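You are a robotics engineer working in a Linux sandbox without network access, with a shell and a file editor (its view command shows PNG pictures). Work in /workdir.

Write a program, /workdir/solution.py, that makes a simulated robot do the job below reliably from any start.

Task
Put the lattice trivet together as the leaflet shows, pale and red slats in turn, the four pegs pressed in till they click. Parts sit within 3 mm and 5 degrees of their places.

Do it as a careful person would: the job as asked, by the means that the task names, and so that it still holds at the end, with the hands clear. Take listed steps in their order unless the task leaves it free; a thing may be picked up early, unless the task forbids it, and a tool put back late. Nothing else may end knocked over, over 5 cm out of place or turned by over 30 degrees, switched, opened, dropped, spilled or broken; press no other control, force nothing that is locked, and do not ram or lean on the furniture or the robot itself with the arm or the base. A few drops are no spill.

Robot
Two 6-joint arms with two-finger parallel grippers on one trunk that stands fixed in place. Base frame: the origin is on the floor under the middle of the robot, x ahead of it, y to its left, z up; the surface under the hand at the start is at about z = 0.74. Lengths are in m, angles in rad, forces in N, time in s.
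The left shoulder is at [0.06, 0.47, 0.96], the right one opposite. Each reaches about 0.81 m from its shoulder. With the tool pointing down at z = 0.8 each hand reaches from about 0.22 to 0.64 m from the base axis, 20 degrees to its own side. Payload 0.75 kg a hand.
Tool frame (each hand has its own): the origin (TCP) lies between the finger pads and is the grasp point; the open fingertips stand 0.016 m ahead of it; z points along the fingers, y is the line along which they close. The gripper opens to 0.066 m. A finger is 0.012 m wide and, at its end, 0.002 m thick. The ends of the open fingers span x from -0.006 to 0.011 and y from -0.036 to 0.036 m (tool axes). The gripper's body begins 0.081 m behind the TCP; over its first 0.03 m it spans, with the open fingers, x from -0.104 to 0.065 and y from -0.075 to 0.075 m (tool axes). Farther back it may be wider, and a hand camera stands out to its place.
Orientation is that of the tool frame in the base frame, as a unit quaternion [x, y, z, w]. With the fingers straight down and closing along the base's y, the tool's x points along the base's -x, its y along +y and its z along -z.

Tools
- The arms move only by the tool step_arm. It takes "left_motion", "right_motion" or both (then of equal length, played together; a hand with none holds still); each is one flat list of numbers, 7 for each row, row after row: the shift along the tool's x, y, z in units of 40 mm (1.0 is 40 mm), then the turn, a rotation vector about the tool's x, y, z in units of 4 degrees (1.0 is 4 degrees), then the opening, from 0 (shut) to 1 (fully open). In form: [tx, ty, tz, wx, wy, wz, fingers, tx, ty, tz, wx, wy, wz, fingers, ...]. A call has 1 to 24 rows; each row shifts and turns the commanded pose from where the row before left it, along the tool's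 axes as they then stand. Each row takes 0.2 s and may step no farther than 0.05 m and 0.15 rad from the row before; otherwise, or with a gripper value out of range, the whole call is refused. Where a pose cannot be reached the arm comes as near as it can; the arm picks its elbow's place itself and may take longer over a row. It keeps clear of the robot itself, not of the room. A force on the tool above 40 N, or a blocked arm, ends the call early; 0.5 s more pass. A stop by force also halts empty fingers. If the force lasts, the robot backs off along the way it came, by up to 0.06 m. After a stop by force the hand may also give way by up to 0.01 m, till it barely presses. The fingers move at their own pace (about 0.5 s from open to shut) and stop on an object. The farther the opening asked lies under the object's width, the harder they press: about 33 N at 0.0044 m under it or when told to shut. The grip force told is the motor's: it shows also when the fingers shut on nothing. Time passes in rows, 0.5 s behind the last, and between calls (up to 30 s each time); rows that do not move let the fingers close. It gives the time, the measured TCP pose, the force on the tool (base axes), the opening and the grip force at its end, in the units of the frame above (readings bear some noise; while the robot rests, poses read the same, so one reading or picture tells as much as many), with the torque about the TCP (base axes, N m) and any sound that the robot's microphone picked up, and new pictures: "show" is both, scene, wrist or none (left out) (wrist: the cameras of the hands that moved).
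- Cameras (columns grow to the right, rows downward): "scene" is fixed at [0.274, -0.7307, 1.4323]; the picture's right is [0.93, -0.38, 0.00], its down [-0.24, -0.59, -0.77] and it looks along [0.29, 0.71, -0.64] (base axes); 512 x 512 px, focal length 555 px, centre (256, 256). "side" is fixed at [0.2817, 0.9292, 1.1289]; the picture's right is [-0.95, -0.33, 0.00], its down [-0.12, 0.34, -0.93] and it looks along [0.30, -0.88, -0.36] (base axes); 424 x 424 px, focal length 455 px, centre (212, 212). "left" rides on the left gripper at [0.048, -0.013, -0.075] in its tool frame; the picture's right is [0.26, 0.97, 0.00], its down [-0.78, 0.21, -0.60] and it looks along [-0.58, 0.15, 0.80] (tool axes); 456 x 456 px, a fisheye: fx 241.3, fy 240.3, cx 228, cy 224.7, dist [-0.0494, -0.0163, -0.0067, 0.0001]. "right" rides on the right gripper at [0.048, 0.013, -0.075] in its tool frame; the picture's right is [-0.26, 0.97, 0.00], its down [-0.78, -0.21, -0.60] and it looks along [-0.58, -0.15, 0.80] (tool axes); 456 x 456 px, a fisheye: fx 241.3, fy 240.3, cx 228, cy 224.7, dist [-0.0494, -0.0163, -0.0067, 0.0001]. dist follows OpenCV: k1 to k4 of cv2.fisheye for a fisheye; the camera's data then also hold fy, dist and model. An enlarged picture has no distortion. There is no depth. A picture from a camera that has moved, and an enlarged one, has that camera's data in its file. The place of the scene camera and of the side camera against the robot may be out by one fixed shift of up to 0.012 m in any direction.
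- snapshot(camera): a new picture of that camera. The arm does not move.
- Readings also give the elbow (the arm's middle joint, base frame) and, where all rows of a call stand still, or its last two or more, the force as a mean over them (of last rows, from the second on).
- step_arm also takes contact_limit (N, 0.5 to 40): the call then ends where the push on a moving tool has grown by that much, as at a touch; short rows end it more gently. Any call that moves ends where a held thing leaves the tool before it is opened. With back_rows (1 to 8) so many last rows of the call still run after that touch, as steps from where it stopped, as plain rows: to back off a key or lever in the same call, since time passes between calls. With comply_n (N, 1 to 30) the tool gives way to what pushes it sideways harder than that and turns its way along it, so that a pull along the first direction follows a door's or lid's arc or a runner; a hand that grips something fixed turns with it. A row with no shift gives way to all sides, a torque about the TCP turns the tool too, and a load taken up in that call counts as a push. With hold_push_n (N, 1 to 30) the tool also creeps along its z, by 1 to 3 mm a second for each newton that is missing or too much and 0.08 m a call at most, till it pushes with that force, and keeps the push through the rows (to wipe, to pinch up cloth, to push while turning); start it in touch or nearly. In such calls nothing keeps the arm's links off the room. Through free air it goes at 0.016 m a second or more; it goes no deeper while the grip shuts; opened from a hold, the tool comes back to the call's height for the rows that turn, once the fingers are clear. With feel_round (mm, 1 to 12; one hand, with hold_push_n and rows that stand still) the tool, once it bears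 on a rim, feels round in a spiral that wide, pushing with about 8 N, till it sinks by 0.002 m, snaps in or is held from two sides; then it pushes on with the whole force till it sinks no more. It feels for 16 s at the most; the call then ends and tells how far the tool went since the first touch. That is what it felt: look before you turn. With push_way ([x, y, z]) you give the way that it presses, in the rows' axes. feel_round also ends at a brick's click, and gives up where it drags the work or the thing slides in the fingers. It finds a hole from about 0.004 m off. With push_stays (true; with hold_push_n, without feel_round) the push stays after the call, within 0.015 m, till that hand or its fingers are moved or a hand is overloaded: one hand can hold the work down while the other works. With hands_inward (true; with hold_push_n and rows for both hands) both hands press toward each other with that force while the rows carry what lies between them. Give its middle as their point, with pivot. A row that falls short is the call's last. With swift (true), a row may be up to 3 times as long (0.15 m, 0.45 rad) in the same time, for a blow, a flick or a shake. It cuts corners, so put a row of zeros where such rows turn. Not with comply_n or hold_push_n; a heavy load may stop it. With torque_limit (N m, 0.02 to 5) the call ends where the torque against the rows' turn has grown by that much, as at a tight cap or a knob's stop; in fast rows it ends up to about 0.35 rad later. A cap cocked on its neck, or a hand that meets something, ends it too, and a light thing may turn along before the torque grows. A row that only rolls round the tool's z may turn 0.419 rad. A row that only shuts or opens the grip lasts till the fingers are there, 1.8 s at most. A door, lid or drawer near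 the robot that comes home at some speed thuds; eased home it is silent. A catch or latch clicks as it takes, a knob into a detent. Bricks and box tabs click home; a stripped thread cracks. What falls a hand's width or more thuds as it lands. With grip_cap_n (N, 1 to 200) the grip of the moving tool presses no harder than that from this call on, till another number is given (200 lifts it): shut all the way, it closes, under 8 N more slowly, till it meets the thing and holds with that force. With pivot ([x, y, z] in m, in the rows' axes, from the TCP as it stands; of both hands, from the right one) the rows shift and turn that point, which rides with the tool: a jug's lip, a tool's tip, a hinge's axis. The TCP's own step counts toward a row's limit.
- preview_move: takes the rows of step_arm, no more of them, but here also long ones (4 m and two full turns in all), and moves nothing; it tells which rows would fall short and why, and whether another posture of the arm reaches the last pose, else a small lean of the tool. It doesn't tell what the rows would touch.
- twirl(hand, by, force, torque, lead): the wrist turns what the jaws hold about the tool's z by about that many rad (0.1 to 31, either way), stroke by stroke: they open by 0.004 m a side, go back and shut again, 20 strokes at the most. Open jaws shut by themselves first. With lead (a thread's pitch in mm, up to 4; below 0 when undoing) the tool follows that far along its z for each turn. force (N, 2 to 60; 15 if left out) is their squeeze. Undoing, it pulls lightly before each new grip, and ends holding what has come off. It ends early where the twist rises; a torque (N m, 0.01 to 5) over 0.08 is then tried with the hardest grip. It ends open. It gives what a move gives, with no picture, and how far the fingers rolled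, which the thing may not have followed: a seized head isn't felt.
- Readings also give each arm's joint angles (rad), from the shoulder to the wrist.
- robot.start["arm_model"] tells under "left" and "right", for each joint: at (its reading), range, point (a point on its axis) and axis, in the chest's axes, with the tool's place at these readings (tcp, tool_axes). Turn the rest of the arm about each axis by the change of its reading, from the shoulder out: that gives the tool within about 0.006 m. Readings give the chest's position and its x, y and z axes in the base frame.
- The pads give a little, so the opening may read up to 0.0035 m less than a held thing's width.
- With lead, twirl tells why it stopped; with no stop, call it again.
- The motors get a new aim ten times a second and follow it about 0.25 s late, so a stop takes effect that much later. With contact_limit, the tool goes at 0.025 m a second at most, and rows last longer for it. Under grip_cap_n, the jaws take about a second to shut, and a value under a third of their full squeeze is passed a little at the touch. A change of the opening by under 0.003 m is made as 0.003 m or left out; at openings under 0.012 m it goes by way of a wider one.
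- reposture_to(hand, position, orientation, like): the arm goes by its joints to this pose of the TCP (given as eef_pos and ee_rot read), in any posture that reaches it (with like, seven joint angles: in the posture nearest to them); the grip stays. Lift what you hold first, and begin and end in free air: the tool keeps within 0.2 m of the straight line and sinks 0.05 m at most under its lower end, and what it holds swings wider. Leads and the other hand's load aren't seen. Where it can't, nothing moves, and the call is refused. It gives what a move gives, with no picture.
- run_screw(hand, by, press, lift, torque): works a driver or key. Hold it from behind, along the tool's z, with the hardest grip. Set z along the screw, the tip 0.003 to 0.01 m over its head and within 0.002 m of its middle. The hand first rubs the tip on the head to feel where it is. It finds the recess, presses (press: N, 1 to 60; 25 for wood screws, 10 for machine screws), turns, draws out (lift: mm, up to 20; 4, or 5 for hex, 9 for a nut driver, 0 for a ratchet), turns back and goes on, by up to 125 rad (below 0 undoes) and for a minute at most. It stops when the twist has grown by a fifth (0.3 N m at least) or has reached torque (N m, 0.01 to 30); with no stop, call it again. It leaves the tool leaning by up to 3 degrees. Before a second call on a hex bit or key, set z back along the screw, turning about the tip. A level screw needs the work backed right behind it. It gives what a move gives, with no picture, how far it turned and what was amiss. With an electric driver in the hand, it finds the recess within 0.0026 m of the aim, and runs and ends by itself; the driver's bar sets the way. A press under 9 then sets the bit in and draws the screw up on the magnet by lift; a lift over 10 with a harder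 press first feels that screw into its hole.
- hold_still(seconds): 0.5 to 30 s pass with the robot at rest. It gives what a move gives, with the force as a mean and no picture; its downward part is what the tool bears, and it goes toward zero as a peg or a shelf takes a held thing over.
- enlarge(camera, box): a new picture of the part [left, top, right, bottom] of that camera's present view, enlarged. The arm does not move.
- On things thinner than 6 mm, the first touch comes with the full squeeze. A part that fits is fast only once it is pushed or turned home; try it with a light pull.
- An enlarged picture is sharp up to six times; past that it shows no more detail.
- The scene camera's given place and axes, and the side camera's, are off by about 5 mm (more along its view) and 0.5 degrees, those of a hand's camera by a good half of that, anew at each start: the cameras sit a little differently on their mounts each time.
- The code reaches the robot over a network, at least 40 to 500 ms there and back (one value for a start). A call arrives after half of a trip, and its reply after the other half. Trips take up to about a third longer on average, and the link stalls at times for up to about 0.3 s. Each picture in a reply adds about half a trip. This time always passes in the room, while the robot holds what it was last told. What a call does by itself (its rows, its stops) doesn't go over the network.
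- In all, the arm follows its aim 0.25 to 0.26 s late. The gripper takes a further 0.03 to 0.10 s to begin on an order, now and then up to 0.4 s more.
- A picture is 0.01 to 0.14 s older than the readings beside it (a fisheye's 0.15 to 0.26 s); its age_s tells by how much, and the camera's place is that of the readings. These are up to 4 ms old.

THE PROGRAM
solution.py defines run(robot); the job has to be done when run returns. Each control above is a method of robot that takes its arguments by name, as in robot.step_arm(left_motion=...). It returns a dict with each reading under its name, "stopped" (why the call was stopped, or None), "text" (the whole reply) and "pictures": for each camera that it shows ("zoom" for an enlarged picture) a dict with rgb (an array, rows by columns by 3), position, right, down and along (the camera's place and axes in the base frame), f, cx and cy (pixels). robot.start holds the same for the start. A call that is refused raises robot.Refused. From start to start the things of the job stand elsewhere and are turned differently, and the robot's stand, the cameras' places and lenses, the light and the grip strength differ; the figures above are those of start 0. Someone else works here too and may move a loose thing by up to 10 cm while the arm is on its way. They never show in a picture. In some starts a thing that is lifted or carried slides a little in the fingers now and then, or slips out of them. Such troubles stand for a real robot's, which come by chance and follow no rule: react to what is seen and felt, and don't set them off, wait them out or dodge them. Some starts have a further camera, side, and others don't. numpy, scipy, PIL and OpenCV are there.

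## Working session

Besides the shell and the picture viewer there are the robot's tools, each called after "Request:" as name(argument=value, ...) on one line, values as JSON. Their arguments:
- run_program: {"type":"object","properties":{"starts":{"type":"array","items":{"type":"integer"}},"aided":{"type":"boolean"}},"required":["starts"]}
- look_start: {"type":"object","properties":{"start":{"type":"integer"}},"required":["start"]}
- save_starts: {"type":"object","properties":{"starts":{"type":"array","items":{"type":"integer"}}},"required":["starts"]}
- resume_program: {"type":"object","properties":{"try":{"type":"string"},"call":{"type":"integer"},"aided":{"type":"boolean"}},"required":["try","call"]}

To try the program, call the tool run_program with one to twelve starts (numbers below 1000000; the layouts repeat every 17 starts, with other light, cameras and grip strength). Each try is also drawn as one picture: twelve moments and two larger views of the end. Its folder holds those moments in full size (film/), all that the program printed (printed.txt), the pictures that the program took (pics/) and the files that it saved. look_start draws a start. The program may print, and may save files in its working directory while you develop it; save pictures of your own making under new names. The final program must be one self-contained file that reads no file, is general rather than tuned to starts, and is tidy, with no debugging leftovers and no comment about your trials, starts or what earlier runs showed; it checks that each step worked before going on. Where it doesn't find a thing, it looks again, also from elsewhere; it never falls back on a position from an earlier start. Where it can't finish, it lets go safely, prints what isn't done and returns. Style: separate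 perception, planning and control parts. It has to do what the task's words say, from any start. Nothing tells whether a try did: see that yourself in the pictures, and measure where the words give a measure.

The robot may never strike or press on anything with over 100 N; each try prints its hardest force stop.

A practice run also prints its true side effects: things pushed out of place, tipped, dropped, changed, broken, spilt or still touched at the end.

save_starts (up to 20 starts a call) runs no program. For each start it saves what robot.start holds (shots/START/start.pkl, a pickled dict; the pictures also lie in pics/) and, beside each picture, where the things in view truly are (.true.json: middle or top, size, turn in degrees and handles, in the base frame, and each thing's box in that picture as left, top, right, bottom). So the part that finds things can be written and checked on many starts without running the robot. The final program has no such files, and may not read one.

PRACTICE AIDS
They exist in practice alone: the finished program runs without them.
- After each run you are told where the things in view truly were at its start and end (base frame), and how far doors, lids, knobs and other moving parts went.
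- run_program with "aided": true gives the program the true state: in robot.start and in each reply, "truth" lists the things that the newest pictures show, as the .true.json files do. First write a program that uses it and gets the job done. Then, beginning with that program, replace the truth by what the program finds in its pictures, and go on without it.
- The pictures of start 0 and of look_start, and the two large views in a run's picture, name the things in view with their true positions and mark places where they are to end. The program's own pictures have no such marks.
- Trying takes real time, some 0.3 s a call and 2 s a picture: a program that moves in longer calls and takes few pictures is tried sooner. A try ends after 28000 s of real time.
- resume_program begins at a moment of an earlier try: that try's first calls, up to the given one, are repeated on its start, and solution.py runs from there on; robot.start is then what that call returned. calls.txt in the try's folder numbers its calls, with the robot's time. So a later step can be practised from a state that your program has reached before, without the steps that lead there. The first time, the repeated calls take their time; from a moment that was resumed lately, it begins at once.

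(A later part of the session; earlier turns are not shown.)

```bash
cd /workdir; cat dev/t79.py; cat dev/lib.py; cat final.py; cat src/p7_job.py
```

```text
from lib import *
VERBOSE[0]=False
def cp(run,call): return load_cp(run+'/'+max((f for f in glob.glob('/workdir/runs/'+run+'/cp_*') if int(f.split('_')[-1][:-4])<=call),key=lambda f:int(f.split('_')[-1][:-4])).split('/')[-1])
run='047_start111'
sc=cp(run,483).scene; sc.loose=[p for p in sc.loose if p.shape is not PALE_SLAT]
_b=bar_at
def bar_at(pictures,shape,level,supports,around):
    r=_b(pictures,shape,level,supports,around)
    print('   try',level[:2,3]*1000,round(yaw_of(level)/DEG),[(p.position*1000,int(np.arccos(p.pose[2,2])/DEG),round(p.score,2),round(p.match,2),round(p.boldness,2),round(colour_match(pictures,p),2),round(plainness(pictures,p,around),2)) for p in r])
    return r
_p=bar_places
ims=[]
def bar_places(shape,maps):
    if len(maps)==1: ims.append(((np.clip(maps[0][0],-.5,.5)+.5)*255*maps[0][1])[::-1,::-1][170:330,250:450])
    print(' maps',len(maps)); return _p(shape,maps)
import lib; lib.bar_at=bar_at; lib.bar_places=bar_places
for ns,spot,rad in (((108,109),(432.7,-18.1),.05),((110,111),(432.7,-18.1),.14),(range(120,132),None,0)):
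    pics=[noted(run,n)[0] for n in ns]
    t=time.time(); found,h=find_parts(pics,sc,[PALE_SLAT],True if spot is None else norm(map_points(.76)-np.r_[spot,760]/1000)<rad+.073+.015); print(ns,len(found),time.time()-t)
mont(ims,3,scale=2.5)
import sys,pickle,glob,time; sys.path.insert(0,'/workdir')
import build
def note(*a,**k):
    if VERBOSE[0]: print(*a)
VERBOSE=[True]
open('/tmp/SRC.py','w').write(build.source()); exec(compile(build.source(),'/tmp/SRC.py','exec'))
from PIL import Image
np.set_printoptions(precision=2,suppress=True,linewidth=200)
def mont(ims,nc,out='pics/m.png',scale=1):
    ims=[np.dstack([i]*3) if i.ndim==2 else i for i in ims]
    h=max(i.shape[0] for i in ims); w=max(i.shape[1] for i in ims)
    W=np.zeros((h*((len(ims)+nc-1)//nc),w*nc,3),np.uint8)
    for k,i in enumerate(ims): W[k//nc*h:k//nc*h+i.shape[0],k%nc*w:k%nc*w+i.shape[1]]=np.clip(i,0,255)
    if scale!=1: W=cv2.resize(W,None,fx=scale,fy=scale,interpolation=cv2.INTER_AREA if scale<1 else cv2.INTER_CUBIC)
    Image.fromarray(W).save('/workdir/'+out)
S10=[0,2,3,4,6,7,9,13,15,16]
def d10(s): return pickle.load(open(f'/workdir/runs/010_start{s}/log.pkl','rb'))
class FakeRobot: pass
def fake_arms(s):
    R=FakeRobot(); R.start=pickle.load(open(f'/workdir/shots/{s}/start.pkl','rb'))
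    return {k:Arm(Link(R),k) for k in('left','right')}
def pic_of(arms,d,cal=True):
    a=arms[d['side']]; a.link.reply=d['r']; return Picture(a,d['pic'],cal)
def draw(p,things,scale=1,around=(),im=None):
    im=cv2.resize(p.rgb if im is None else im,None,fx=scale,fy=scale,interpolation=cv2.INTER_CUBIC).copy()
    for t in things:
        e=EdgeSamples(p,t.shape,t.pose,around)
        for (u,v),pol in zip(e.pixels*scale,e.polarity): im[max(0,int(v-.5)):int(v+1.5),max(0,int(u-.5)):int(u+1.5)]=(0,0,255) if pol else (0,200,0)
    return im
def align(where,ref):
    return where@spin(Z,np.pi) if where[:3,0]@ref[:3,0]<0 else where
def cal10(s,D=None,verbose=False,only=None):
    D=D or d10(s); arms=fake_arms(s); F=pickle.load(open('/workdir/dev/frames10.pkl','rb'))[s]; S=[]; ref=None
    for k,a in arms.items(): a.mount=locate_camera(a,[pic_of(arms,d,False) for d in D['log'] if d['side']==k][:9])
    for k,side,q,T,info,sc,seen in F:
        if only and not only(k,side): continue
        p=pic_of(arms,D['log'][k],False); w=p.pose@T
        if norm(w[:2,3]-[.5,0])>.2: continue
        if ref is None: ref=w
        if w[:3,0]@ref[:3,0]<0:
            w=w@spin(Z,np.pi); A=np.diag([-1,-1,1,-1,-1,1.]); info=A@info@A
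        f=Thing(FRAME,w); f.information=info
        S.append(Sighting(p,f,int(s==3 and np.linalg.norm(w[:2,3]-[.517,-.034])<.045)))
    t=time.time(); places,mis=calibrate(list(arms.values()),S)
    if verbose:
        tf=[t for t in D['truth'] if 'frame' in t['name']][0]
        print(s,round(time.time()-t,2),'frame err',(places[0][:2,3]-tf['centre'][:2])*1000,round(wrap(yaw_of(places[0])-tf['yaw']*DEG,np.pi)/DEG,1),'mis',np.round(mis).astype(int))
        for a in arms.values(): print('   ',np.r_[a.kinematics.offsets,twist_of(inverse(a.nominal.base)@a.kinematics.base),twist_of(inverse(a.nominal.hand)@a.kinematics.hand)].__mul__(1000).round(1))
        E=np.array([twist_of(inverse(places[x.stay])@x.pose) for x,m in zip(S,mis) if m<6]); print('    rms',E.std(0)*1000)
    return D,arms,places,S
SH={'long dark runner':RUNNER,'pale slat':PALE_SLAT,'red slat':RED_SLAT,'end bar':END_BAR,'brass peg':PEG}
def true_things(truth,only_flat=True):
    out=[]
    for t in truth:
        if t['name'] in SH and (not only_flat or (t['tilt']==0 and t['name']!='brass peg')):
            x=Thing(SH[t['name']],flat_pose(*t['centre'],t['yaw']*DEG+(np.pi/2 if t['name']=='end bar' else 0))); x.tilt=t['tilt']; out.append(x)
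    return out
def load_cal(s):
    arms=fake_arms(s); c,places=pickle.load(open('/workdir/dev/cal10.pkl','rb'))[s]
    for k,a in arms.items(): a.kinematics.__dict__; a.kinematics=Kinematics(k); a.kinematics.__dict__.update(c[k][0]); a.mount=c[k][1]
    return d10(s),arms,places
exec(open('/workdir/dev/truth.py').read())
import json
def shot_truth(s):
    th={}
    for f in glob.glob(f'/workdir/shots/{s}/pics/*.true.json'):
        for t in json.load(open(f))['things']: th[(t['name'],tuple(t['centre']))]=t
    return list(th.values())
def top_view(sc,extra=(),scale=1):
    im=np.dstack([sc.table*60]*3).astype(np.uint8).copy()
    col={'dark':(150,90,60),'pale':(255,255,200),'red':(255,0,0),'brass':(255,220,0),'grey':(100,200,255),'wood':(120,120,120),'cloth':(200,0,200)}
    for t in sc.things()+list(extra):
        c=(t.points[:,1::-1]-MAP_CORNER[::-1])/MAP_CELL
        cv2.polylines(im,[cv2.convexHull(np.round(c).astype(np.int32))],True,col[t.shape.material])
    return im[::-1,::-1][30:370,70:630].copy()
SHAPES={s.name:s for s in (FRAME,RUNNER,PALE_SLAT,RED_SLAT,END_BAR,PEG,BOARD,HOLDER,LEAFLET)}
class FakeArm:
    def __init__(s,d):
        s.side,s.joints,s.mount,s.gap=d['side'],d['joints'],d['mount'],d['gap']; s.kinematics=Kinematics(s.side); s.kinematics.__dict__.update(d['kin']); s.tool=s.kinematics.tool(s.joints); s.lens=Lens(d['data'])
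def unpack(d):
    if d['data']['rgb'].ndim<3: d['data']['rgb']=cv2.imdecode(d['data']['rgb'],1)
    a=FakeArm(d); a.table_colour=d.get('colour'); return Picture(a,d['data'])
def checkpoint(*a): pass
def load_cp(path):
    R=FakeRobot(); R.start={}; link=Link(R)
    class Loader(pickle.Unpickler):
        def persistent_load(s,k): return SHAPES[k[1]] if k[0]=='shape' else link if k[0]=='link' else globals()[k[1]]
    job,_,_,link.reply=Loader(open('/workdir/runs/'+path,'rb')).load(); return job
def noted(run,n):
    d=pickle.load(open(glob.glob(f'/workdir/runs/{run}/n{n:03d}.pkl')[0],'rb'))
    return unpack(d),[Thing(SHAPES.get(k) or assembly(tuple(d.get('fitted',()))),w) for k,w in d['things']]
def moves(run):
    out=[]
    with open(glob.glob(f'/workdir/runs/{run}/moves.pkl')[0],'rb') as f:
        try:
            while True: out.append(pickle.load(f))
        except EOFError: return out

def wrap(angle, period=2 * np.pi): return (angle + period / 2) % period - period / 2
"""Writes the tidy program: the sources without their note and checkpoint statements."""
import ast,sys,build
def strip(s):
    while True:
        tree=ast.parse(s); drop=set()
        def is_note(n): return isinstance(n,ast.Expr) and isinstance(n.value,ast.Call) and getattr(n.value.func,'id','') in('note','checkpoint')
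        def dead(n): return is_note(n) or (isinstance(n,(ast.For,ast.If)) and not n.orelse and all(dead(b) for b in n.body))
        for n in ast.walk(tree):
            if isinstance(n,ast.stmt) and dead(n): drop|=set(range(n.lineno-1,n.end_lineno))
        if not drop: return s
        s=''.join(l for i,l in enumerate(s.splitlines(True)) if i not in drop)
if __name__=='__main__':
    out=sys.argv[1] if sys.argv[1:] else '/workdir/solution.py'
    s=strip(build.source()).rstrip('\n')+'\n'
    assert 'note(' not in s and 'traceback' not in s and 'checkpoint' not in s
    compile(s,out,'exec'); open(out,'w').write(s); print(out,len(s.splitlines()),'lines; longest',max(map(len,s.splitlines())))
# =============================================================================
# The job
# =============================================================================

SETBACKS = (Trouble, ValueError, LookupError, cv2.error)
MOST_TRIES = 12


class Job:
    """Works through the leaflet, and sorts out what goes wrong on the way.

    The doubt is a part that has to be looked for if the step in hand should fail.
    """

    def __init__(self, robot):
        self.worker = Worker(robot)
        self.scene, self.arms = self.worker.scene, self.worker.arms
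        self.pressed, self.spoilt, self.failed_picks, self.doubt, self.reviewed = set(), set(), [], None, False

    def open_steps(self, steps=range(len(STEPS))):
        return [step for step in steps
                if step not in self.scene.fitted or (STEPS[step][0] is PEG and step not in self.pressed)]

    def get_ready(self):
        """Calibrates the arms on the empty frame, and finds what lies on the table."""
        for arm in self.arms:
            arm.reposture(rest_posture(arm))
        self.worker.locate_frame()
        self.worker.calibrate(views=5)
        for _ in range(2):
            if any(map(self.scene.missing, KINDS)):
                self.worker.survey()

    def bring_frame_near(self):
        """Drags the frame to where the arms can do the open steps best."""
        scene, stay = self.scene, self.worker.stay
        for _ in range(5):
            room = room_map(scene.table, [TRUNK] + scene.fixtures + scene.loose)
            plans = plan_drags(self.arms, scene.frame.pose, [STEPS[step] for step in self.open_steps()], room)
            strokes = (plan_stroke(self.arms, strokes[0], scene) if strokes else () for _, strokes in plans)
            stroke = next(stroke for stroke in strokes if stroke is not None)
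            note('drags', plans[0][0], len(plans[0][1]), bool(stroke))
            if not stroke:
                break
            self.worker.drag(*stroke)
        if self.worker.stay > stay and not scene.fitted:
            self.worker.calibrate(views=3)

    def choose_pick(self, steps):
        """The best pick for these steps, of a part that is known well enough."""
        scene, shape = self.scene, STEPS[steps[0]][0]
        if not any(part.shape is shape for part in scene.loose):
            self.worker.survey([shape])
        for _ in range(6):
            parts = [part for part in scene.loose if part.shape is shape]
            if not parts:
                raise Trouble(f"no {shape.name} is in sight")
            pick = plan_pick(self.arms, scene, steps, self.failed_picks)
            part, cost = (pick.part, pick.cost) if pick else (min(parts, key=lambda part: part.inspected), np.inf)
            if not part.inspected and (shape is PEG or cost > TIGHT_COST):
                self.worker.search(part.position, 0.045, shape)
            elif cost < (np.inf if shape is PEG else TIGHT_COST) or stands(part) or not self.dislodge(part, cost):
                break
        if not pick or pick.part not in scene.loose:
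            raise Trouble(f"the {shape.name} can't be gripped where it lies")
        return pick

    def dislodge(self, part, cost):
        """Slides a part that is hard to grip where it lies, and finds it again; tells whether there was a way."""
        part.inspected, slide = False, plan_slide(self.arms, self.scene, part, cost)
        if slide:
            arm, tools = slide
            note('SLIDE', part.shape.name, arm.side, part.position * 1000, (tools[-1] - tools[0])[:3, 3] * 1000)
            self.doubt = part
            self.worker.slide(arm, tools)
            part.pose = shift((tools[-1] - tools[0])[:3, 3] / 2) @ part.pose
            self.recover()
        return bool(slide)

    def confirm(self, step):
        """Counts a step's part as fitted only if it is seen to lie in its place."""
        scene, self.doubt = self.scene, self.scene.placed(step)
        seen = self.worker.look_at_seat(step)
        if not scene.fitted[step].inspected and not scene.pegs_in(step):
            del scene.fitted[step]
            self.pressed.discard(step)
            if seen.match > (SURE_MATCH if seen.shape is END_BAR else CLEAR_MATCH):
                scene.loose.append(seen)
                self.doubt = None
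            raise Trouble(f"the {seen.shape.name} does not lie in its place")
        if not scene.fitted[step].inspected and len(scene.pegs_in(step)) == 2 and seen.match > SURE_MATCH:
            self.spoilt.add(step)
        scene.fitted[step].inspected, self.doubt = True, None

    def fit_one(self, steps):
        """Takes a part to the place of one of these steps."""
        worker, pick = self.worker, self.choose_pick(steps)
        arm, self.doubt = pick.arm, pick.part
        note('PICK', pick.part.shape.name, arm.side, pick.part.position * 1000, pick.cost, pick.width, pick.span, np.arccos(-pick.tool[2, 2].clip(-1, 1)) / DEG, pick.load.position * 1000)
        self.failed_picks.append(pick.tool)
        worker.pick(pick)
        for _ in range(3):
            if not np.isfinite(plan_fitting(arm, self.scene, steps)[0]):
                arm = worker.hand_over(arm, steps)
        worker.fit(arm, steps)
        self.failed_picks.pop()
        self.doubt = None

    def press_home(self, step):
        """Presses a standing peg till it clicks; one that won't go down counts as loose again."""
        scene = self.scene
        for presses in range(1, 5):
            clicked, proud = self.worker.press(step)
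            if clicked or presses == 4 and proud < 0.005:
                self.pressed.add(step)
                self.spoilt |= set() if clicked else {step}
                scene.fitted[step].inspected = clicked
                return
            if presses > 1 and not -0.005 < proud < 0.0115:
                break
        self.doubt = Thing(PEG, shift((proud - 0.0015) * Z) @ scene.placed(step).pose)
        del scene.fitted[step]
        scene.loose.append(self.doubt)
        raise Trouble("the peg does not click in")

    def free_hands(self):
        """Sets down what the hands hold; notes where a part may lie that is no longer known."""
        for arm in self.arms:
            if arm.load and arm.gap < EMPTY_GAP:
                self.doubt, arm.load = arm.held, None
            if arm.load:
                self.doubt = self.worker.set_down(arm)
            if arm.opening < 1:
                self.worker.let_go(arm, arm.gap)

    def recover(self):
        """Gets the hands free, and looks for the part in doubt: close by, then farther around."""
        self.free_hands()
        if self.doubt:
            scene, shape, spot, self.doubt = self.scene, self.doubt.shape, self.doubt.position, None
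            pictures = self.worker.search(spot, 0.05, shape)
            near = [board for board in scene.fixtures[:2] if distance_from(board, spot) < 0.08]
            note('boards', [board_match(pictures, board) for board in near])
            if any(board_match(pictures, board) < FAIR_MATCH for board in near):
                self.worker.survey([shape])
            if scene.missing(shape):
                self.worker.search(spot, 0.14, shape)

    def unchecked(self):
        """The fitted steps that have not been looked at since they were done or touched."""
        return [step for step, part in self.scene.fitted.items() if not part.inspected]

    def advance(self):
        """Does the next thing: presses a standing peg, checks what was done last, fits a part, or takes a last look."""
        standing = [step for step in self.open_steps() if step in self.scene.fitted]
        if standing:
            self.press_home(standing[0])
        elif self.unchecked():
            self.confirm(self.unchecked()[0])
        elif self.open_steps():
            self.reviewed = False
            self.fit_one(self.next_steps())
        else:
            self.worker.review(GROUPS[1] + GROUPS[2])
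            self.reviewed = True

    def next_steps(self):
        return next(filter(None, map(self.open_steps, GROUPS)), [])

    def start_over(self):
        """Forgets where the parts for the next steps lie, and looks for them all over the table."""
        for shape in {STEPS[step][0] for step in self.next_steps()}:
            self.scene.loose = [part for part in self.scene.loose if part.shape is not shape]
            self.worker.survey([shape])

    def assemble(self):
        failures, troubled = collections.Counter(), True
        while self.open_steps() or self.unchecked() or not self.reviewed:
            stage = len(self.open_steps())
            try:
                if troubled:
                    self.recover()
                    if failures[stage] % 4 == 3:
                        self.start_over()
                    self.bring_frame_near()
                troubled = False
                checkpoint(self, self.next_steps())
                self.advance()
            except SETBACKS as trouble:
                note('TROUBLE', trouble, '' if isinstance(trouble, Trouble) else traceback.format_exc())
                troubled, failures[stage] = True, failures[stage] + 1
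                if failures[stage] == MOST_TRIES:
                    raise
                print(f"Trying again: {trouble}.")

    def finish(self):
        self.free_hands()
        for arm in self.arms:
            self.worker.rest(arm)


def persist(action, tries=3):
    """Runs an action, again after a setback; tells whether it got through."""
    for _ in range(tries):
        try:
            action()
            return True
        except SETBACKS as trouble:
            note('TROUBLE', trouble, '' if isinstance(trouble, Trouble) else traceback.format_exc())
            print(f"Setback: {trouble}.")
    return False


def run(robot):
    job = Job(robot)
    if persist(job.get_ready):
        persist(job.assemble, tries=1)
    persist(job.finish)
    left = [STEPS[step][0].name for step in job.open_steps() + job.unchecked() + sorted(job.spoilt)]
    print("Not done: " + ", ".join(left) + "." if left else "The trivet is put together.")
```

```bash
cd /workdir; cat src/p6_skills.py | head -290
```

```text
# =============================================================================
# Control: moving about and looking
# =============================================================================

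class Observer:
    """Moves both arms about freely, and keeps the scene up to date with their cameras."""

    def __init__(self, robot):
        self.link, self.scene = Link(robot), Scene()
        self.arms = [Arm(self.link, side) for side in ("left", "right")]
        self.random = np.random.default_rng(0)
        self.sightings, self.stay = [], 0

    def other(self, arm):
        return self.arms[arm is self.arms[0]]

    def nearest_first(self, spot):
        return sorted(self.arms, key=lambda arm: (bool(arm.load), norm(arm.kinematics.shoulder - spot)))

    def travel(self, arm, joints):
        things = self.scene.things() + self.other(arm).bulk
        arm.reset_trim()
        if not arm.follow(plan_route(arm, joints, things), pace=0.03 if arm.load else 0.045):
            raise Trouble(f"the {arm.side} arm was stopped on its way: {self.link.reply['stopped']}")

    def rest(self, arm):
        if np.abs(arm.joints - rest_posture(arm)).max() > 0.1:
            self.travel(arm, rest_posture(arm))

    def hover(self, arm, tool):
        """Takes the tool to a pose in free air, with the other arm out of the way."""
        self.rest(self.other(arm))
        self.travel(arm, arm.kinematics.joints(tool))
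        arm.reposture(arm.command)

    def view(self, arm, points, distance, side=Z):
        """A picture of the points in a list, which is empty where the arm can't take one."""
        joints = plan_view(arm, points, self.scene.things(), distance, side)
        if joints is None:
            return []
        self.hover(arm, arm.kinematics.tool(joints))
        return [arm.picture(calibrated=arm.table_colour is not None)]

    def two_views(self, points, distance, slant=0.55):
        """Pictures of the points from either side of the nearest free arm, or else of the other one."""
        pictures = []
        for arm in self.nearest_first(points.mean(0)):
            home = np.angle(as_complex(arm.kinematics.shoulder - points.mean(0)))
            for bearing in () if pictures else home + np.array([-1, 1]) * self.random.uniform(0.7, 1.3):
                pictures += self.view(arm, points, distance, view_side(bearing, slant))
        return pictures

    def watch(self, helper, lookouts, points):
        """Enlarged pictures of points from each of an arm's postures, beginning with the nearest."""
        pictures = []
        for joints in sorted(lookouts, key=lambda joints: norm(joints - helper.joints)):
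            if np.abs(joints - helper.joints).max() > 0.05:
                self.travel(helper, joints)
            pictures.append(helper.close_up(points))
        return pictures

    def looks_for_frame(self):
        """Pictures of where the frame was, and then of all over the table, each taken when it is asked for."""
        spots = [[x, y, TABLE] for y in (0, 0.2, -0.2, 0.4, -0.4) for x in (0.5, 0.36)]
        for spot in np.array(([self.scene.frame.position] * 2 if self.scene.frame else []) + spots):
            side = view_side(self.random.uniform(0, 2 * np.pi), 0.2)
            yield from self.view(self.nearest_first(spot)[0], square(spot, 0.17), 0.3, side)

    def locate_frame(self, pictures=()):
        """Finds the frame in one of these pictures, or else in new ones; a poor find needs a second one like it."""
        scene = self.scene
        earlier = [scene.frame] if scene.frame else []
        for picture in itertools.chain(pictures, self.looks_for_frame()):
            frame = find_frame(picture, scene.frame, scene.fitted)
            note('locate', frame and (frame.position * 1000, yaw_of(frame.pose) / DEG, frame.match), picture=picture, things=[frame] if frame else [])
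            if frame and (frame.match > CLEAR_MATCH or any(displacement(frame, other) < 0.01 for other in earlier)):
                scene.frame = Thing(FRAME, frame.pose)
                return
            earlier += [frame] if frame else []
        raise Trouble("the frame is not in sight")

    def calibrate(self, views):
        """Looks at the empty frame from many sides, till both arms' kinematics agree about it."""
        scene = self.scene
        for _ in range(4):
            pictures = {arm: [] for arm in self.arms}
            for arm, distance in itertools.product(self.arms, np.resize([0.25, 0.17, 0.2, 0.28], views)):
                side = view_side(2.4 * len(self.sightings) + self.random.uniform(-0.3, 0.3), 0.5)
                for picture in self.view(arm, apply(scene.frame.pose, FRAME.edges[::12, :3]), distance, side):
                    pictures[arm].append(picture)
                    frame = find_frame(picture, scene.frame, ())
                    if frame:
                        scene.frame.pose = frame.pose
                        self.sightings.append(Sighting(picture, frame, self.stay))
            for arm in self.arms:
                if arm.table_colour is None and len(pictures[arm]) > 2:
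                    arm.mount = locate_camera(arm, pictures[arm])
            if self.sightings:
                scene.frame.pose, trust = calibrate(self.arms, self.sightings)
                self.stay = self.sightings[-1].stay
                note('calibrated', (trust * 10).astype(int), [s.stay for s in self.sightings], scene.frame.position * 1000, yaw_of(scene.frame.pose) / DEG)
                if min(trust @ [seen.arm is arm for seen in self.sightings] for arm in self.arms) > 3.3:
                    for arm in self.arms:
                        if arm.table_colour is None:
                            arm.table_colour = table_colour(pictures[arm], scene.frame)
                    return
            self.locate_frame()
        raise Trouble("the hand cameras do not agree about the frame")

    def overview(self, spread):
        """Pictures of the whole table; spread varies where they are taken from."""
        pictures = []
        for arm in self.arms:
            for x, y in ((0.30, 0.14), (0.46, 0.14), (0.66, 0.16), (0.70, 0.40), (0.56, 0.32), (0.42, 0.42)):
                spot = np.array([x, -arm.kinematics.sign * y, TABLE]) + spread * self.random.uniform(-0.04, 0.04, 3) * [1, 1, 0]
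                side = view_side(self.random.uniform(0, 2 * np.pi), 0.3 * spread)
                pictures += self.view(arm, square(spot, 0.12), 0.28 - 0.04 * spread, side)
        return pictures

    def survey(self, shapes=KINDS):
        """Looks over the table for the missing parts of these shapes; for all parts where the boards are new or moved."""
        scene = self.scene
        pictures = self.overview(0 if scene.table is None else 1)
        note('survey', pictures=pictures)
        if scene.table is None:
            scene.table, scene.fixtures = find_fixtures(pictures)
        elif follow_boards(pictures, scene):
            note('boards moved', [thing.position * 1000 for thing in scene.fixtures[:3]])
            scene.loose, shapes = [], KINDS
        self.locate_frame(best_views(pictures, scene.frame.points, 2))
        found, hunches = find_parts(pictures, scene, shapes)
        scene.loose += found
        note('found', [(f.shape.name[:3], *(f.position * 1000).astype(int).tolist(), int(np.arccos(f.pose[2, 2]) / DEG), round(float(merit(f)), 2)) for f in scene.loose])
        for shape in shapes:
            for hunch in [hunch for hunch in hunches if hunch.shape is shape][:scene.missing(shape) + 1]:
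                if scene.missing(shape) and credit(hunch, scene) > 0.15 and distinct([hunch], scene.parts()):
                    self.search(hunch.position, 0.045, shape)

    def search(self, spot, radius, shape):
        """Looks at a place from two sides, and finds the loose parts of a shape there anew; gives the pictures."""
        scene, spot = self.scene, np.r_[spot[:2], TABLE + 0.02]
        reach = radius + shape.size[0] / 2
        pictures = self.two_views(square(spot, 0.7 * reach), min(0.11 + 0.8 * reach, 0.28))
        scene.loose = [part for part in scene.loose
                       if part.shape is not shape or norm((part.position - spot)[:2]) > 0.6 * radius]
        found = find_parts(pictures, scene, [shape], norm(map_points(spot[2]) - spot) < reach + 0.015)[0]
        for picture in pictures:
            note('search', spot * 1000, radius, [(f.shape.name, (f.position * 1000).round(), int(np.arccos(f.pose[2, 2]) / DEG), round(float(f.score), 2), round(float(f.match), 2)) for f in found], picture=picture, things=found)
        for part in found:
            part.inspected = radius < 0.07
        scene.loose += found
        return pictures

    def check_load(self, arm):
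        """Measures how the part sits in the fingers; gives the picture."""
        picture = arm.picture()
        seen = fit_held([picture], arm.held)
        note('load', seen.match, seen.seen, twist_of(inverse(arm.tool) @ seen.pose @ inverse(arm.load.pose)) * 1000, arm.gap, picture=picture, things=[seen])
        if seen.shape is PEG:
            close_up = arm.close_up(seen.points)
            seen = fit_held_closely(close_up, [arm.held, seen])
            note('closely', seen.match, seen.seen, twist_of(inverse(arm.tool) @ seen.pose @ inverse(arm.load.pose)) * 1000, picture=close_up, things=[seen])
        arm.load.match = seen.match
        if is_made_out(seen):
            arm.load.pose = inverse(arm.tool) @ seen.pose
        return picture

    def sight_load(self, arm, lookouts):
        """Measures the frame's place, and the held bar against it, with both hands' cameras."""
        scene, bar = self.scene, arm.held
        region = np.vstack([bar.points, square(np.r_[bar.position[:2], TABLE + 0.01], 0.06)])
        pictures = [arm.picture()] + self.watch(self.other(arm), lookouts, region)
        for picture in pictures:
            trivet = track_trivet(picture, scene.frame.pose, scene.fitted, arm.bulk)
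            note('  trivet', picture.arm.side, trivet.match, trivet.seen, twist_of(inverse(scene.frame.pose) @ trivet.pose) * 1000)
            if trivet.match > FAIR_MATCH and picture.arm is arm:
                scene.frame.pose = trivet.pose
            elif trivet.match > FAIR_MATCH:
                picture.align(trivet, scene.frame.pose)
        seen = fit_held(pictures, bar, arm.bulk[:2] + [scene.trivet])
        for picture in pictures:
            note('sight', seen.match, seen.seen, twist_of(inverse(arm.tool) @ seen.pose @ inverse(arm.load.pose)) * 1000, picture=picture, things=[Thing(seen.shape, inverse(picture.offset) @ seen.pose)])
        if seen.match > 0.35:
            arm.load.pose = inverse(arm.tool) @ seen.pose

    def hover_at_frame(self, arm, tool):
        """Hovers at a pose in the frame's frame, and measures from there the load and the frame's place."""
        scene = self.scene
        for first in (True, False):
            before = scene.frame.pose
            self.hover(arm, before @ tool)
            picture = self.check_load(arm) if arm.load else arm.picture()
            seen = track_trivet(picture, before, scene.fitted, [arm.held] if arm.load else [])
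            note('frame', seen.match, seen.seen, twist_of(inverse(before) @ seen.pose) * 1000, picture=picture, things=[seen])
            if seen.match > FAIR_MATCH:
                scene.frame.pose = seen.pose
                break
            if first:
                self.locate_frame()
                if displacement(scene.frame, Thing(FRAME, before)) > 0.025:
                    raise Trouble("the frame has been moved")

    def views_of_trivet(self, points, distance, slant, doubtful=None):
        """Two pictures of points, brought into line with the trivet; that is taken without a doubtful step's part."""
        scene, steps = self.scene, [step for step in self.scene.fitted if step != doubtful]
        pictures, aligned = self.two_views(points, distance, slant), False
        for picture in pictures:
            trivet = track_trivet(picture, scene.frame.pose, steps, [] if doubtful is None else [scene.placed(doubtful)])
            note('align', trivet.match, trivet.seen, twist_of(inverse(scene.frame.pose) @ trivet.pose) * 1000)
            if trivet.match > FAIR_MATCH:
                picture.align(trivet, scene.frame.pose)
                aligned = True
        if not aligned:
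            self.locate_frame()
        return pictures

    def judge_seat(self, pictures, step):
        """What pictures show in a fitted step's place; the scene takes it as inspected if it lies well."""
        scene, (shape, place) = self.scene, STEPS[step]
        where = scene.frame.pose @ place
        around = scene.things(fitted=False) + [scene.placed(other) for other in scene.fitted if other != step]
        seen = fit_seated(pictures, shape, where, around)
        for picture in pictures[-2:]:
            note('seat', step, seen.match, seen.seen, twist_of(inverse(where) @ seen.pose) * 1000, picture=picture, things=[seen])
        scene.fitted[step].inspected = is_seated(seen, where, scene.pegs_in(step))
        if scene.fitted[step].inspected:
            scene.fitted[step].pose = inverse(scene.frame.pose) @ seen.pose
        return seen

    def look_at_seat(self, step):
        """Looks closely at a fitted step's place, twice if its part seems amiss; gives what is seen there."""
        shape, pictures = STEPS[step][0], []
        for slant in (0.9, 0.7) if shape is PEG else (0.55, 0.7):
            pictures += self.views_of_trivet(self.scene.placed(step).points, 0.1 + 0.45 * shape.size[0], slant, step)
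            seen = self.judge_seat(pictures, step)
            if self.scene.fitted[step].inspected:
                break
        return seen

    def review(self, steps):
        """Looks at the whole trivet; parts of these steps that seem amiss no longer count as inspected."""
        pictures = self.views_of_trivet(apply(self.scene.frame.pose, FRAME.edges[::12, :3]), 0.21, 0.5)
        for step in steps:
            self.judge_seat(pictures, step)


# =============================================================================
# Control: the hands' skills
# =============================================================================

HOVER = 0.045
ASKEW = 0.0007
TOUCH = 14


class Worker(Observer):
    """What the hands can do with the parts; each skill checks its outcome and updates the scene."""

    def close_on(self, arm, tool, width, span, things):
        """Goes in along the fingers, as far over a span open as there is room for, and grips something of a width."""
        plays = np.array([PICK_PLAY, 0.004, 0.005, 0.007, 0.009])
        room = [hand_clearance(tool, span + 2 * play, things, enough=0.002, floor=-np.inf) for play in plays]
        arm.opening = min((span + 2 * plays[room > room[0] - 0.0003].max()) / FULL_OPENING, 1)
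        arm.line(tool @ shift(-0.030 * Z))
        if any(arm.ease(tool @ shift(-0.018 * Z)) < 0.008 for _ in range(2)):
            if arm.line(tool, SLOW, contact_limit=TOUCH) and norm((arm.tool - tool)[:3, 3]) > 0.003:
                arm.ease(tool, contact_limit=TOUCH)
        note('close_on', twist_of(inverse(tool) @ arm.tool) * 1000, self.link.reply['stopped'])
        if norm((arm.tool - tool)[:3, 3]) < 0.006:
            arm.grip(0)
            note('gap', arm.gap)
            if max(EMPTY_GAP, width - 0.006) < arm.gap < span + 0.005:
                return
        self.let_go(arm, span)
        raise Trouble("the fingers missed their hold")

    def let_go(self, arm, width):
        """Opens a little, draws back along the fingers, and opens fully."""
        arm.load = None
        arm.grip(width + 2 * RELEASE_PLAY + 0.002)
        arm.line(arm.tool @ shift(-0.025 * Z))
        arm.opening = 1.0
        arm.line(shift(0.015 * Z) @ arm.tool @ shift(-0.025 * Z), still=2)

    def pick(self, pick):
        arm, part = pick.arm, pick.part
        self.hover(arm, shift(0.015 * Z) @ pick.tool @ shift(-HOVER * Z))
        things = self.scene.things(without=part)
        picture = arm.picture()
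        seen = fit_resting(picture, part, things)
```

```bash
cd /workdir; cat src/p6_skills.py | tail -n +291
```

```text
        note('pick', part.shape.name, seen.score, seen.match, seen.seen, twist_of(inverse(part.pose) @ seen.pose) * 1000, picture=picture, things=[seen])
        if merit(seen) < 0.22 and seen.match < CLEAR_MATCH:
            raise Trouble(f"the {part.shape.name} is not where it was")
        if isinstance(part.shape, NotchedBar):
            turned = fit_resting(picture, Thing(part.shape, seen.pose @ spin(X, np.pi)), things)
            note('turned', merit(seen), merit(turned))
            if merit(turned) > merit(seen) + 0.03 and turned.match > seen.match:
                raise Trouble(f"the {part.shape.name} lies the other way up")
        part.pose = seen.pose
        if hand_clearance(pick.tool[None], pick.span + 2 * PICK_PLAY, things, floor=-np.inf)[0] < -0.003:
            raise Trouble(f"there is no room for the fingers at the {part.shape.name}")
        self.close_on(arm, pick.tool, pick.width, pick.span, things + [part])
        self.scene.loose.remove(part)
        arm.load = pick.load
        arm.line(shift(0.05 * Z) @ arm.tool)
        self.check_load(arm)
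        if part.shape is PEG and (arm.gap > pick.width + ASKEW or arm.load.match < 0.4):
            raise Trouble("the peg sits askew in the fingers")

    def set_down(self, arm):
        """Lays the load on a free spot; gives it as it should lie there."""
        tool = plan_set_down(arm, self.scene)
        self.hover(arm, shift(0.04 * Z) @ tool)
        arm.line(shift(0.012 * Z) @ tool)
        arm.line(tool, SLOW, contact_limit=8)
        self.scene.loose.append(arm.held)
        self.let_go(arm, arm.gap)
        return self.scene.loose[-1]

    def hand_over(self, giver, steps):
        """Passes the load to the other hand, and gives that hand's arm."""
        taker, shape = self.other(giver), giver.load.shape
        onward = fitting_costs(self.arms, self.scene, steps)
        cost, give, take, width = plan_handover(giver, taker, giver.load, giver.gap, self.scene, onward)
        note('handover', cost, width)
        if give is None:
            raise Trouble(f"no way to hand the {shape.name} over")
        self.hover(giver, give)
        self.check_load(giver)
        self.travel(taker, taker.kinematics.joints(giver.held.pose @ take @ shift(-0.06 * Z)))
        taker.reposture(taker.command)
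        try:
            self.take_from(giver, take, width)
        except Trouble:
            self.let_go(taker, taker.gap)
            raise
        self.let_go(giver, giver.gap)
        self.rest(giver)
        self.check_load(taker)
        return taker

    def take_from(self, giver, take, width):
        """The other hand looks at the load that is held out to it, and grips it too."""
        taker, offer, hand = self.other(giver), giver.held, Thing(hand_for(giver.gap), giver.tool)
        picture = taker.picture()
        giver.check_hold()
        seen = fit_edges([picture], offer, 12, (0.02,) * 3 + (0.003,) * 3, [hand])
        note('offer', seen.score, seen.match, seen.seen, twist_of(inverse(offer.pose) @ seen.pose) * 1000, picture=picture, things=[seen])
        self.close_on(taker, (seen if is_made_out(seen) else offer).pose @ take, width, width, [hand])
        if offer.shape is PEG and taker.gap > width + ASKEW:
            raise Trouble("the other hand gets no good hold of the peg")
        taker.load = Thing(offer.shape, inverse(take))

    def proudness(self, arm, place):
        """How far the higher end of the held bar stands over a place in the frame."""
        misfit = apply(inverse(self.scene.frame.pose), arm.held.points) - apply(place, arm.load.shape.points)
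        note('down', misfit[:, 2].min() * 1000, misfit[:, 2].max() * 1000, misfit.mean(0) * 1000)
        return misfit[:, 2].max()

    def work_down(self, arm, entry):
        """Lowers the held bar as far as it goes, shaking it where it hangs."""
        arm.ease(entry.above(7))
        arm.settle(entry.above(0))
        height = lowest = entry.height(arm.tool)
        stalls = 0
        while height > 2.5 and stalls < (4 if height > 5 else 2):
            tools = entry.shake(height, 1 + 1.5 * stalls) if stalls else entry.descent(height)
            arm.follow(arm.kinematics.joints(tools), SLOW, push=5 * bool(stalls))
            height = entry.height(arm.tool)
            note('stage', stalls, height, twist_of(inverse(entry.basis) @ arm.tool @ inverse(entry.grasp)) * 1000, arm.force)
            stalls, lowest = (0, height) if height < lowest - 2.5 else (stalls + 1, lowest)

    def enter_bar(self, arm, step, place):
        """Works the held runner or slat into a place in the frame; tells whether it got there."""
        frame = self.scene.frame
        lookouts = plan_lookouts(self.other(arm), arm, (frame.pose @ place)[:3, 3] + 0.02 * Z, self.scene.things())
        self.sight_load(arm, lookouts)
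        for _ in range(2):
            self.work_down(arm, Entry(arm, frame.pose @ place))
            self.sight_load(arm, lookouts)
            if self.proudness(arm, place) < (0.010 if arm.load.shape is RUNNER else 0.005):
                return True
            arm.line(Entry(arm, frame.pose @ place).above(10), 2 * SLOW)
            self.sight_load(arm, lookouts)
        return False

    def lay_end_bar(self, arm, step, place):
        """Lays the held end bar on a place of the frame; tells whether it got there."""
        tool = self.scene.frame.pose @ place @ inverse(arm.load.pose)
        arm.line(shift(0.024 * Z) @ tool)
        for height in (0.011, 0.004):
            arm.ease(shift(height * Z) @ tool)
        arm.line(tool, SLOW)
        note('stage', 0, (arm.tool - tool)[2, 3] * 1000, (arm.tool - tool)[:3, 3] * 1000, arm.force)
        self.check_load(arm)
        return self.proudness(arm, place) < 0.007

    def aim_peg(self, arm, lookouts, hole):
        """Brings the held peg plumb over a hole by sight; gives the peg's pose against the hole, or None."""
        peg, grasp = None, arm.load.pose
        arm.ease(plan_upright(arm.tool, arm.held.pose, hole + 0.014 * Z))
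        for _ in range(4):
            arm.settle(plan_upright(arm.tool, arm.tool @ grasp, hole + 0.006 * Z))
            points = np.vstack([arm.held.points, square(hole, 0.012)])
            close_ups = [arm.close_up(points)] + self.watch(self.other(arm), lookouts, points)
            peg = find_peg_over_hole(close_ups, arm.held, hole, arm.bulk[0])
            if peg is None:
                break
            grasp = inverse(arm.tool) @ peg
            note('aim', (tip_of(peg) - hole) * 1000, peg[:2, 2] / DEG, (tip_of(peg) - tip_of(arm.held.pose)) * 1000)
            if norm((tip_of(peg) - hole)[:2]) < 0.002 and norm(peg[:2, 2]) < 3 * DEG:
                break
        return peg

    def stir(self, arm, tool, force):
        """Moves in a small circle over a tool pose, bearing down with a force."""
        circle = np.vstack([turn(np.outer(np.arange(7) * 60 * DEG, Z)) @ X * 0.0017, 0 * X])
        arm.follow(arm.kinematics.joints(shift(circle + (arm.tool - tool)[2, 3] * Z) @ tool), SLOW, push=force)

    def probe(self, arm, tool):
        """Sets the held peg down over a tool pose, and stirs it; yields how high it stands after each."""
        arm.ease(shift(0.011 * Z) @ tool)
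        arm.line(shift(0.0065 * Z) @ tool, SLOW)
        arm.bear_down(tool, 6)
        yield (arm.tool - tool)[2, 3]
        self.stir(arm, tool, 6)
        yield (arm.tool - tool)[2, 3]

    def feel_for_hole(self, arm, rest, offsets):
        """Tries the peg, which stands in the end bar, at spots around a tool pose; tells whether it sank in."""
        heights = []
        for offset in offsets:
            for height in self.probe(arm, shift(offset) @ rest):
                note('probe', (arm.tool - rest)[:3, 3] * 1000, offset * 1000, arm.force)
                if 0 < height < (np.median(heights[-4:]) - 0.002 if len(heights) > 1 else max(0.0038, sum(heights) - 0.002)):
                    return True
                heights.append(height)
            if heights[-1] <= 0:
                break
            arm.line(shift((0.011 - heights[-1]) * Z) @ arm.tool, 2 * SLOW)
        arm.ease(shift(0.011 * Z) @ rest)
        return False

    def enter_peg(self, arm, step, place):
        """Lowers the held peg through the end bar into the frame's hole; tells whether it got there."""
        hole = self.scene.hole_for(step)
        self.scene.fitted[BAR_OF[step]].inspected = False
        lookouts = plan_lookouts(self.other(arm), arm, hole + 0.004 * Z, self.scene.things())
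        for _ in range(3):
            peg = self.aim_peg(arm, lookouts, hole)
            if peg is None:
                break
            upright = plan_upright(arm.tool, peg, np.zeros(3))
            arm.settle(shift(hole + 0.003 * Z) @ upright)
            arm.line(shift(hole - 0.006 * Z) @ upright, SLOW)
            note('bar', ((arm.tool - upright)[:3, 3] - hole) * 1000, arm.force)
            if arm.tool[2, 3] - upright[2, 3] < hole[2] - 0.003:
                rest = shift(tip_of(self.scene.frame.pose @ place)) @ upright
                return self.feel_for_hole(arm, rest, plan_probes(self.scene, step))
            arm.line(shift(0.02 * Z) @ arm.tool, 2 * SLOW)
            self.check_load(arm)
        return False

    def fit(self, arm, steps):
        """Sets the load into the place of one of these steps, and gives that step."""
        scene, shape = self.scene, arm.load.shape
        enter = {PEG: self.enter_peg, END_BAR: self.lay_end_bar}.get(shape, self.enter_bar)
        for _ in range(3):
            cost, step, place = plan_fitting(arm, scene, steps)
            note('fit', shape.name, step, cost, arm.side, np.arccos(-(place @ inverse(arm.load.pose))[2, 2].clip(-1, 1)) / DEG)
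            if not np.isfinite(cost):
                break
            if shape is PEG:
                seen = self.look_at_seat(BAR_OF[step])
                if not scene.fitted[BAR_OF[step]].inspected and (seen.match > SURE_MATCH or not scene.pegs_in(BAR_OF[step])):
                    raise Trouble("the end bar has been moved")
            place = inverse(scene.frame.pose) @ place
            aside = -0.04 * np.sign(place[0, 3]) * X * (shape is END_BAR)
            self.hover_at_frame(arm, shift(HOVER * Z + aside) @ place @ inverse(arm.load.pose))
            if enter(arm, step, place):
                self.release(arm)
                scene.fitted[step] = Thing(*STEPS[step])
                return step
            arm.line(shift(0.03 * Z) @ arm.tool, 2 * SLOW)
            self.check_load(arm)
        raise Trouble(f"the {shape.name} does not go into its place")

    def release(self, arm):
        """Lets go of a fitted part; a runner, which went in tilted, is helped to drop."""
        width = arm.gap
        if arm.load.shape is RUNNER:
            arm.load = None
            arm.grip(0.016)
            arm.follow(arm.kinematics.joints(arm.tool @ shift(np.outer([4, -4, 0], Y) * MM)), SLOW)
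        self.let_go(arm, width)

    def press(self, step):
        """Pushes a peg down with the shut fingertips; tells whether it clicked, and how proud they stayed."""
        arm, press = plan_press(self.arms, self.scene, step)
        self.hover_at_frame(arm, shift(0.055 * Z) @ press)
        tool, arm.opening, clicks = self.scene.frame.pose @ press, 0.0, self.link.clicks
        note('press', arm.side, np.arccos(-tool[2, 2].clip(-1, 1)) / DEG)
        arm.line(shift(0.028 * Z) @ tool, still=3)
        arm.ease(shift(0.017 * Z) @ tool)
        arm.line(tool, SLOW, contact_limit=6)
        note('touch', (arm.tool - tool)[:3, 3] * 1000, arm.force)
        for force in range(6, 42, 3):
            if force == 30:
                self.stir(arm, tool, 16)
            done, proud = arm.bear_down(tool, force), arm.tool[2, 3] - tool[2, 3]
            note('push', force, twist_of(inverse(tool) @ arm.tool)[:3] * 1000, (arm.tool - tool)[:3, 3] * 1000, arm.force)
            if self.link.clicks > clicks or not done or arm.force[2] > 34 or proud < -0.005:
                break
        if self.link.clicks > clicks:
            arm.bear_down(tool, min(force, 20))
        self.lift_off(arm, tool)
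        return self.link.clicks > clicks, proud

    def slide(self, arm, tools):
        """Presses on a loose part with the shut fingertips at the first of these poses, and takes it through the others."""
        self.hover(arm, shift(0.045 * Z) @ tools[0])
        arm.opening = 0.0
        arm.line(shift(0.02 * Z) @ tools[0], still=3)
        arm.ease(shift(0.005 * Z) @ tools[0])
        for _ in range(2):
            arm.bear_down(tools[0], 6)
            note('slide', (arm.tool - tools[0])[:3, 3] * 1000, arm.force)
        arm.follow(arm.kinematics.joints(shift((arm.tool - tools[0])[2, 3] * Z) @ tools[1:]), SLOW, push=6)
        note('slid', (arm.tool - tools[-1])[:3, 3] * 1000, arm.force)
        self.lift_off(arm, tools[-1])

    def lift_off(self, arm, tool):
        """Raises the shut fingertips from a pose, and opens them."""
        arm.reset_trim()
        arm.line(shift(0.03 * Z) @ tool)
        arm.opening = 1.0
        arm.line(shift(0.055 * Z) @ tool, still=2)

    def drag(self, arm, tools):
        """Grips the frame's wall at the first of these poses and pulls it through the others."""
        scene, before = self.scene, self.scene.frame.pose
        self.hover_at_frame(arm, inverse(before) @ shift(0.015 * Z) @ tools[0] @ shift(-HOVER * Z))
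        tools = scene.frame.pose @ inverse(before) @ tools
        self.close_on(arm, tools[0], 0.010, 0.010, scene.things(without=scene.frame))
        grasp = inverse(scene.frame.pose) @ arm.tool
        arm.follow(arm.kinematics.joints(tools[1:]), pace=0.012)
        note('drag', twist_of(inverse(tools[-1]) @ arm.tool) * 1000, arm.force, self.link.reply['stopped'])
        scene.frame.pose = arm.tool @ inverse(grasp)
        self.stay += 1
        self.let_go(arm, 0.016)
        self.locate_frame()
```

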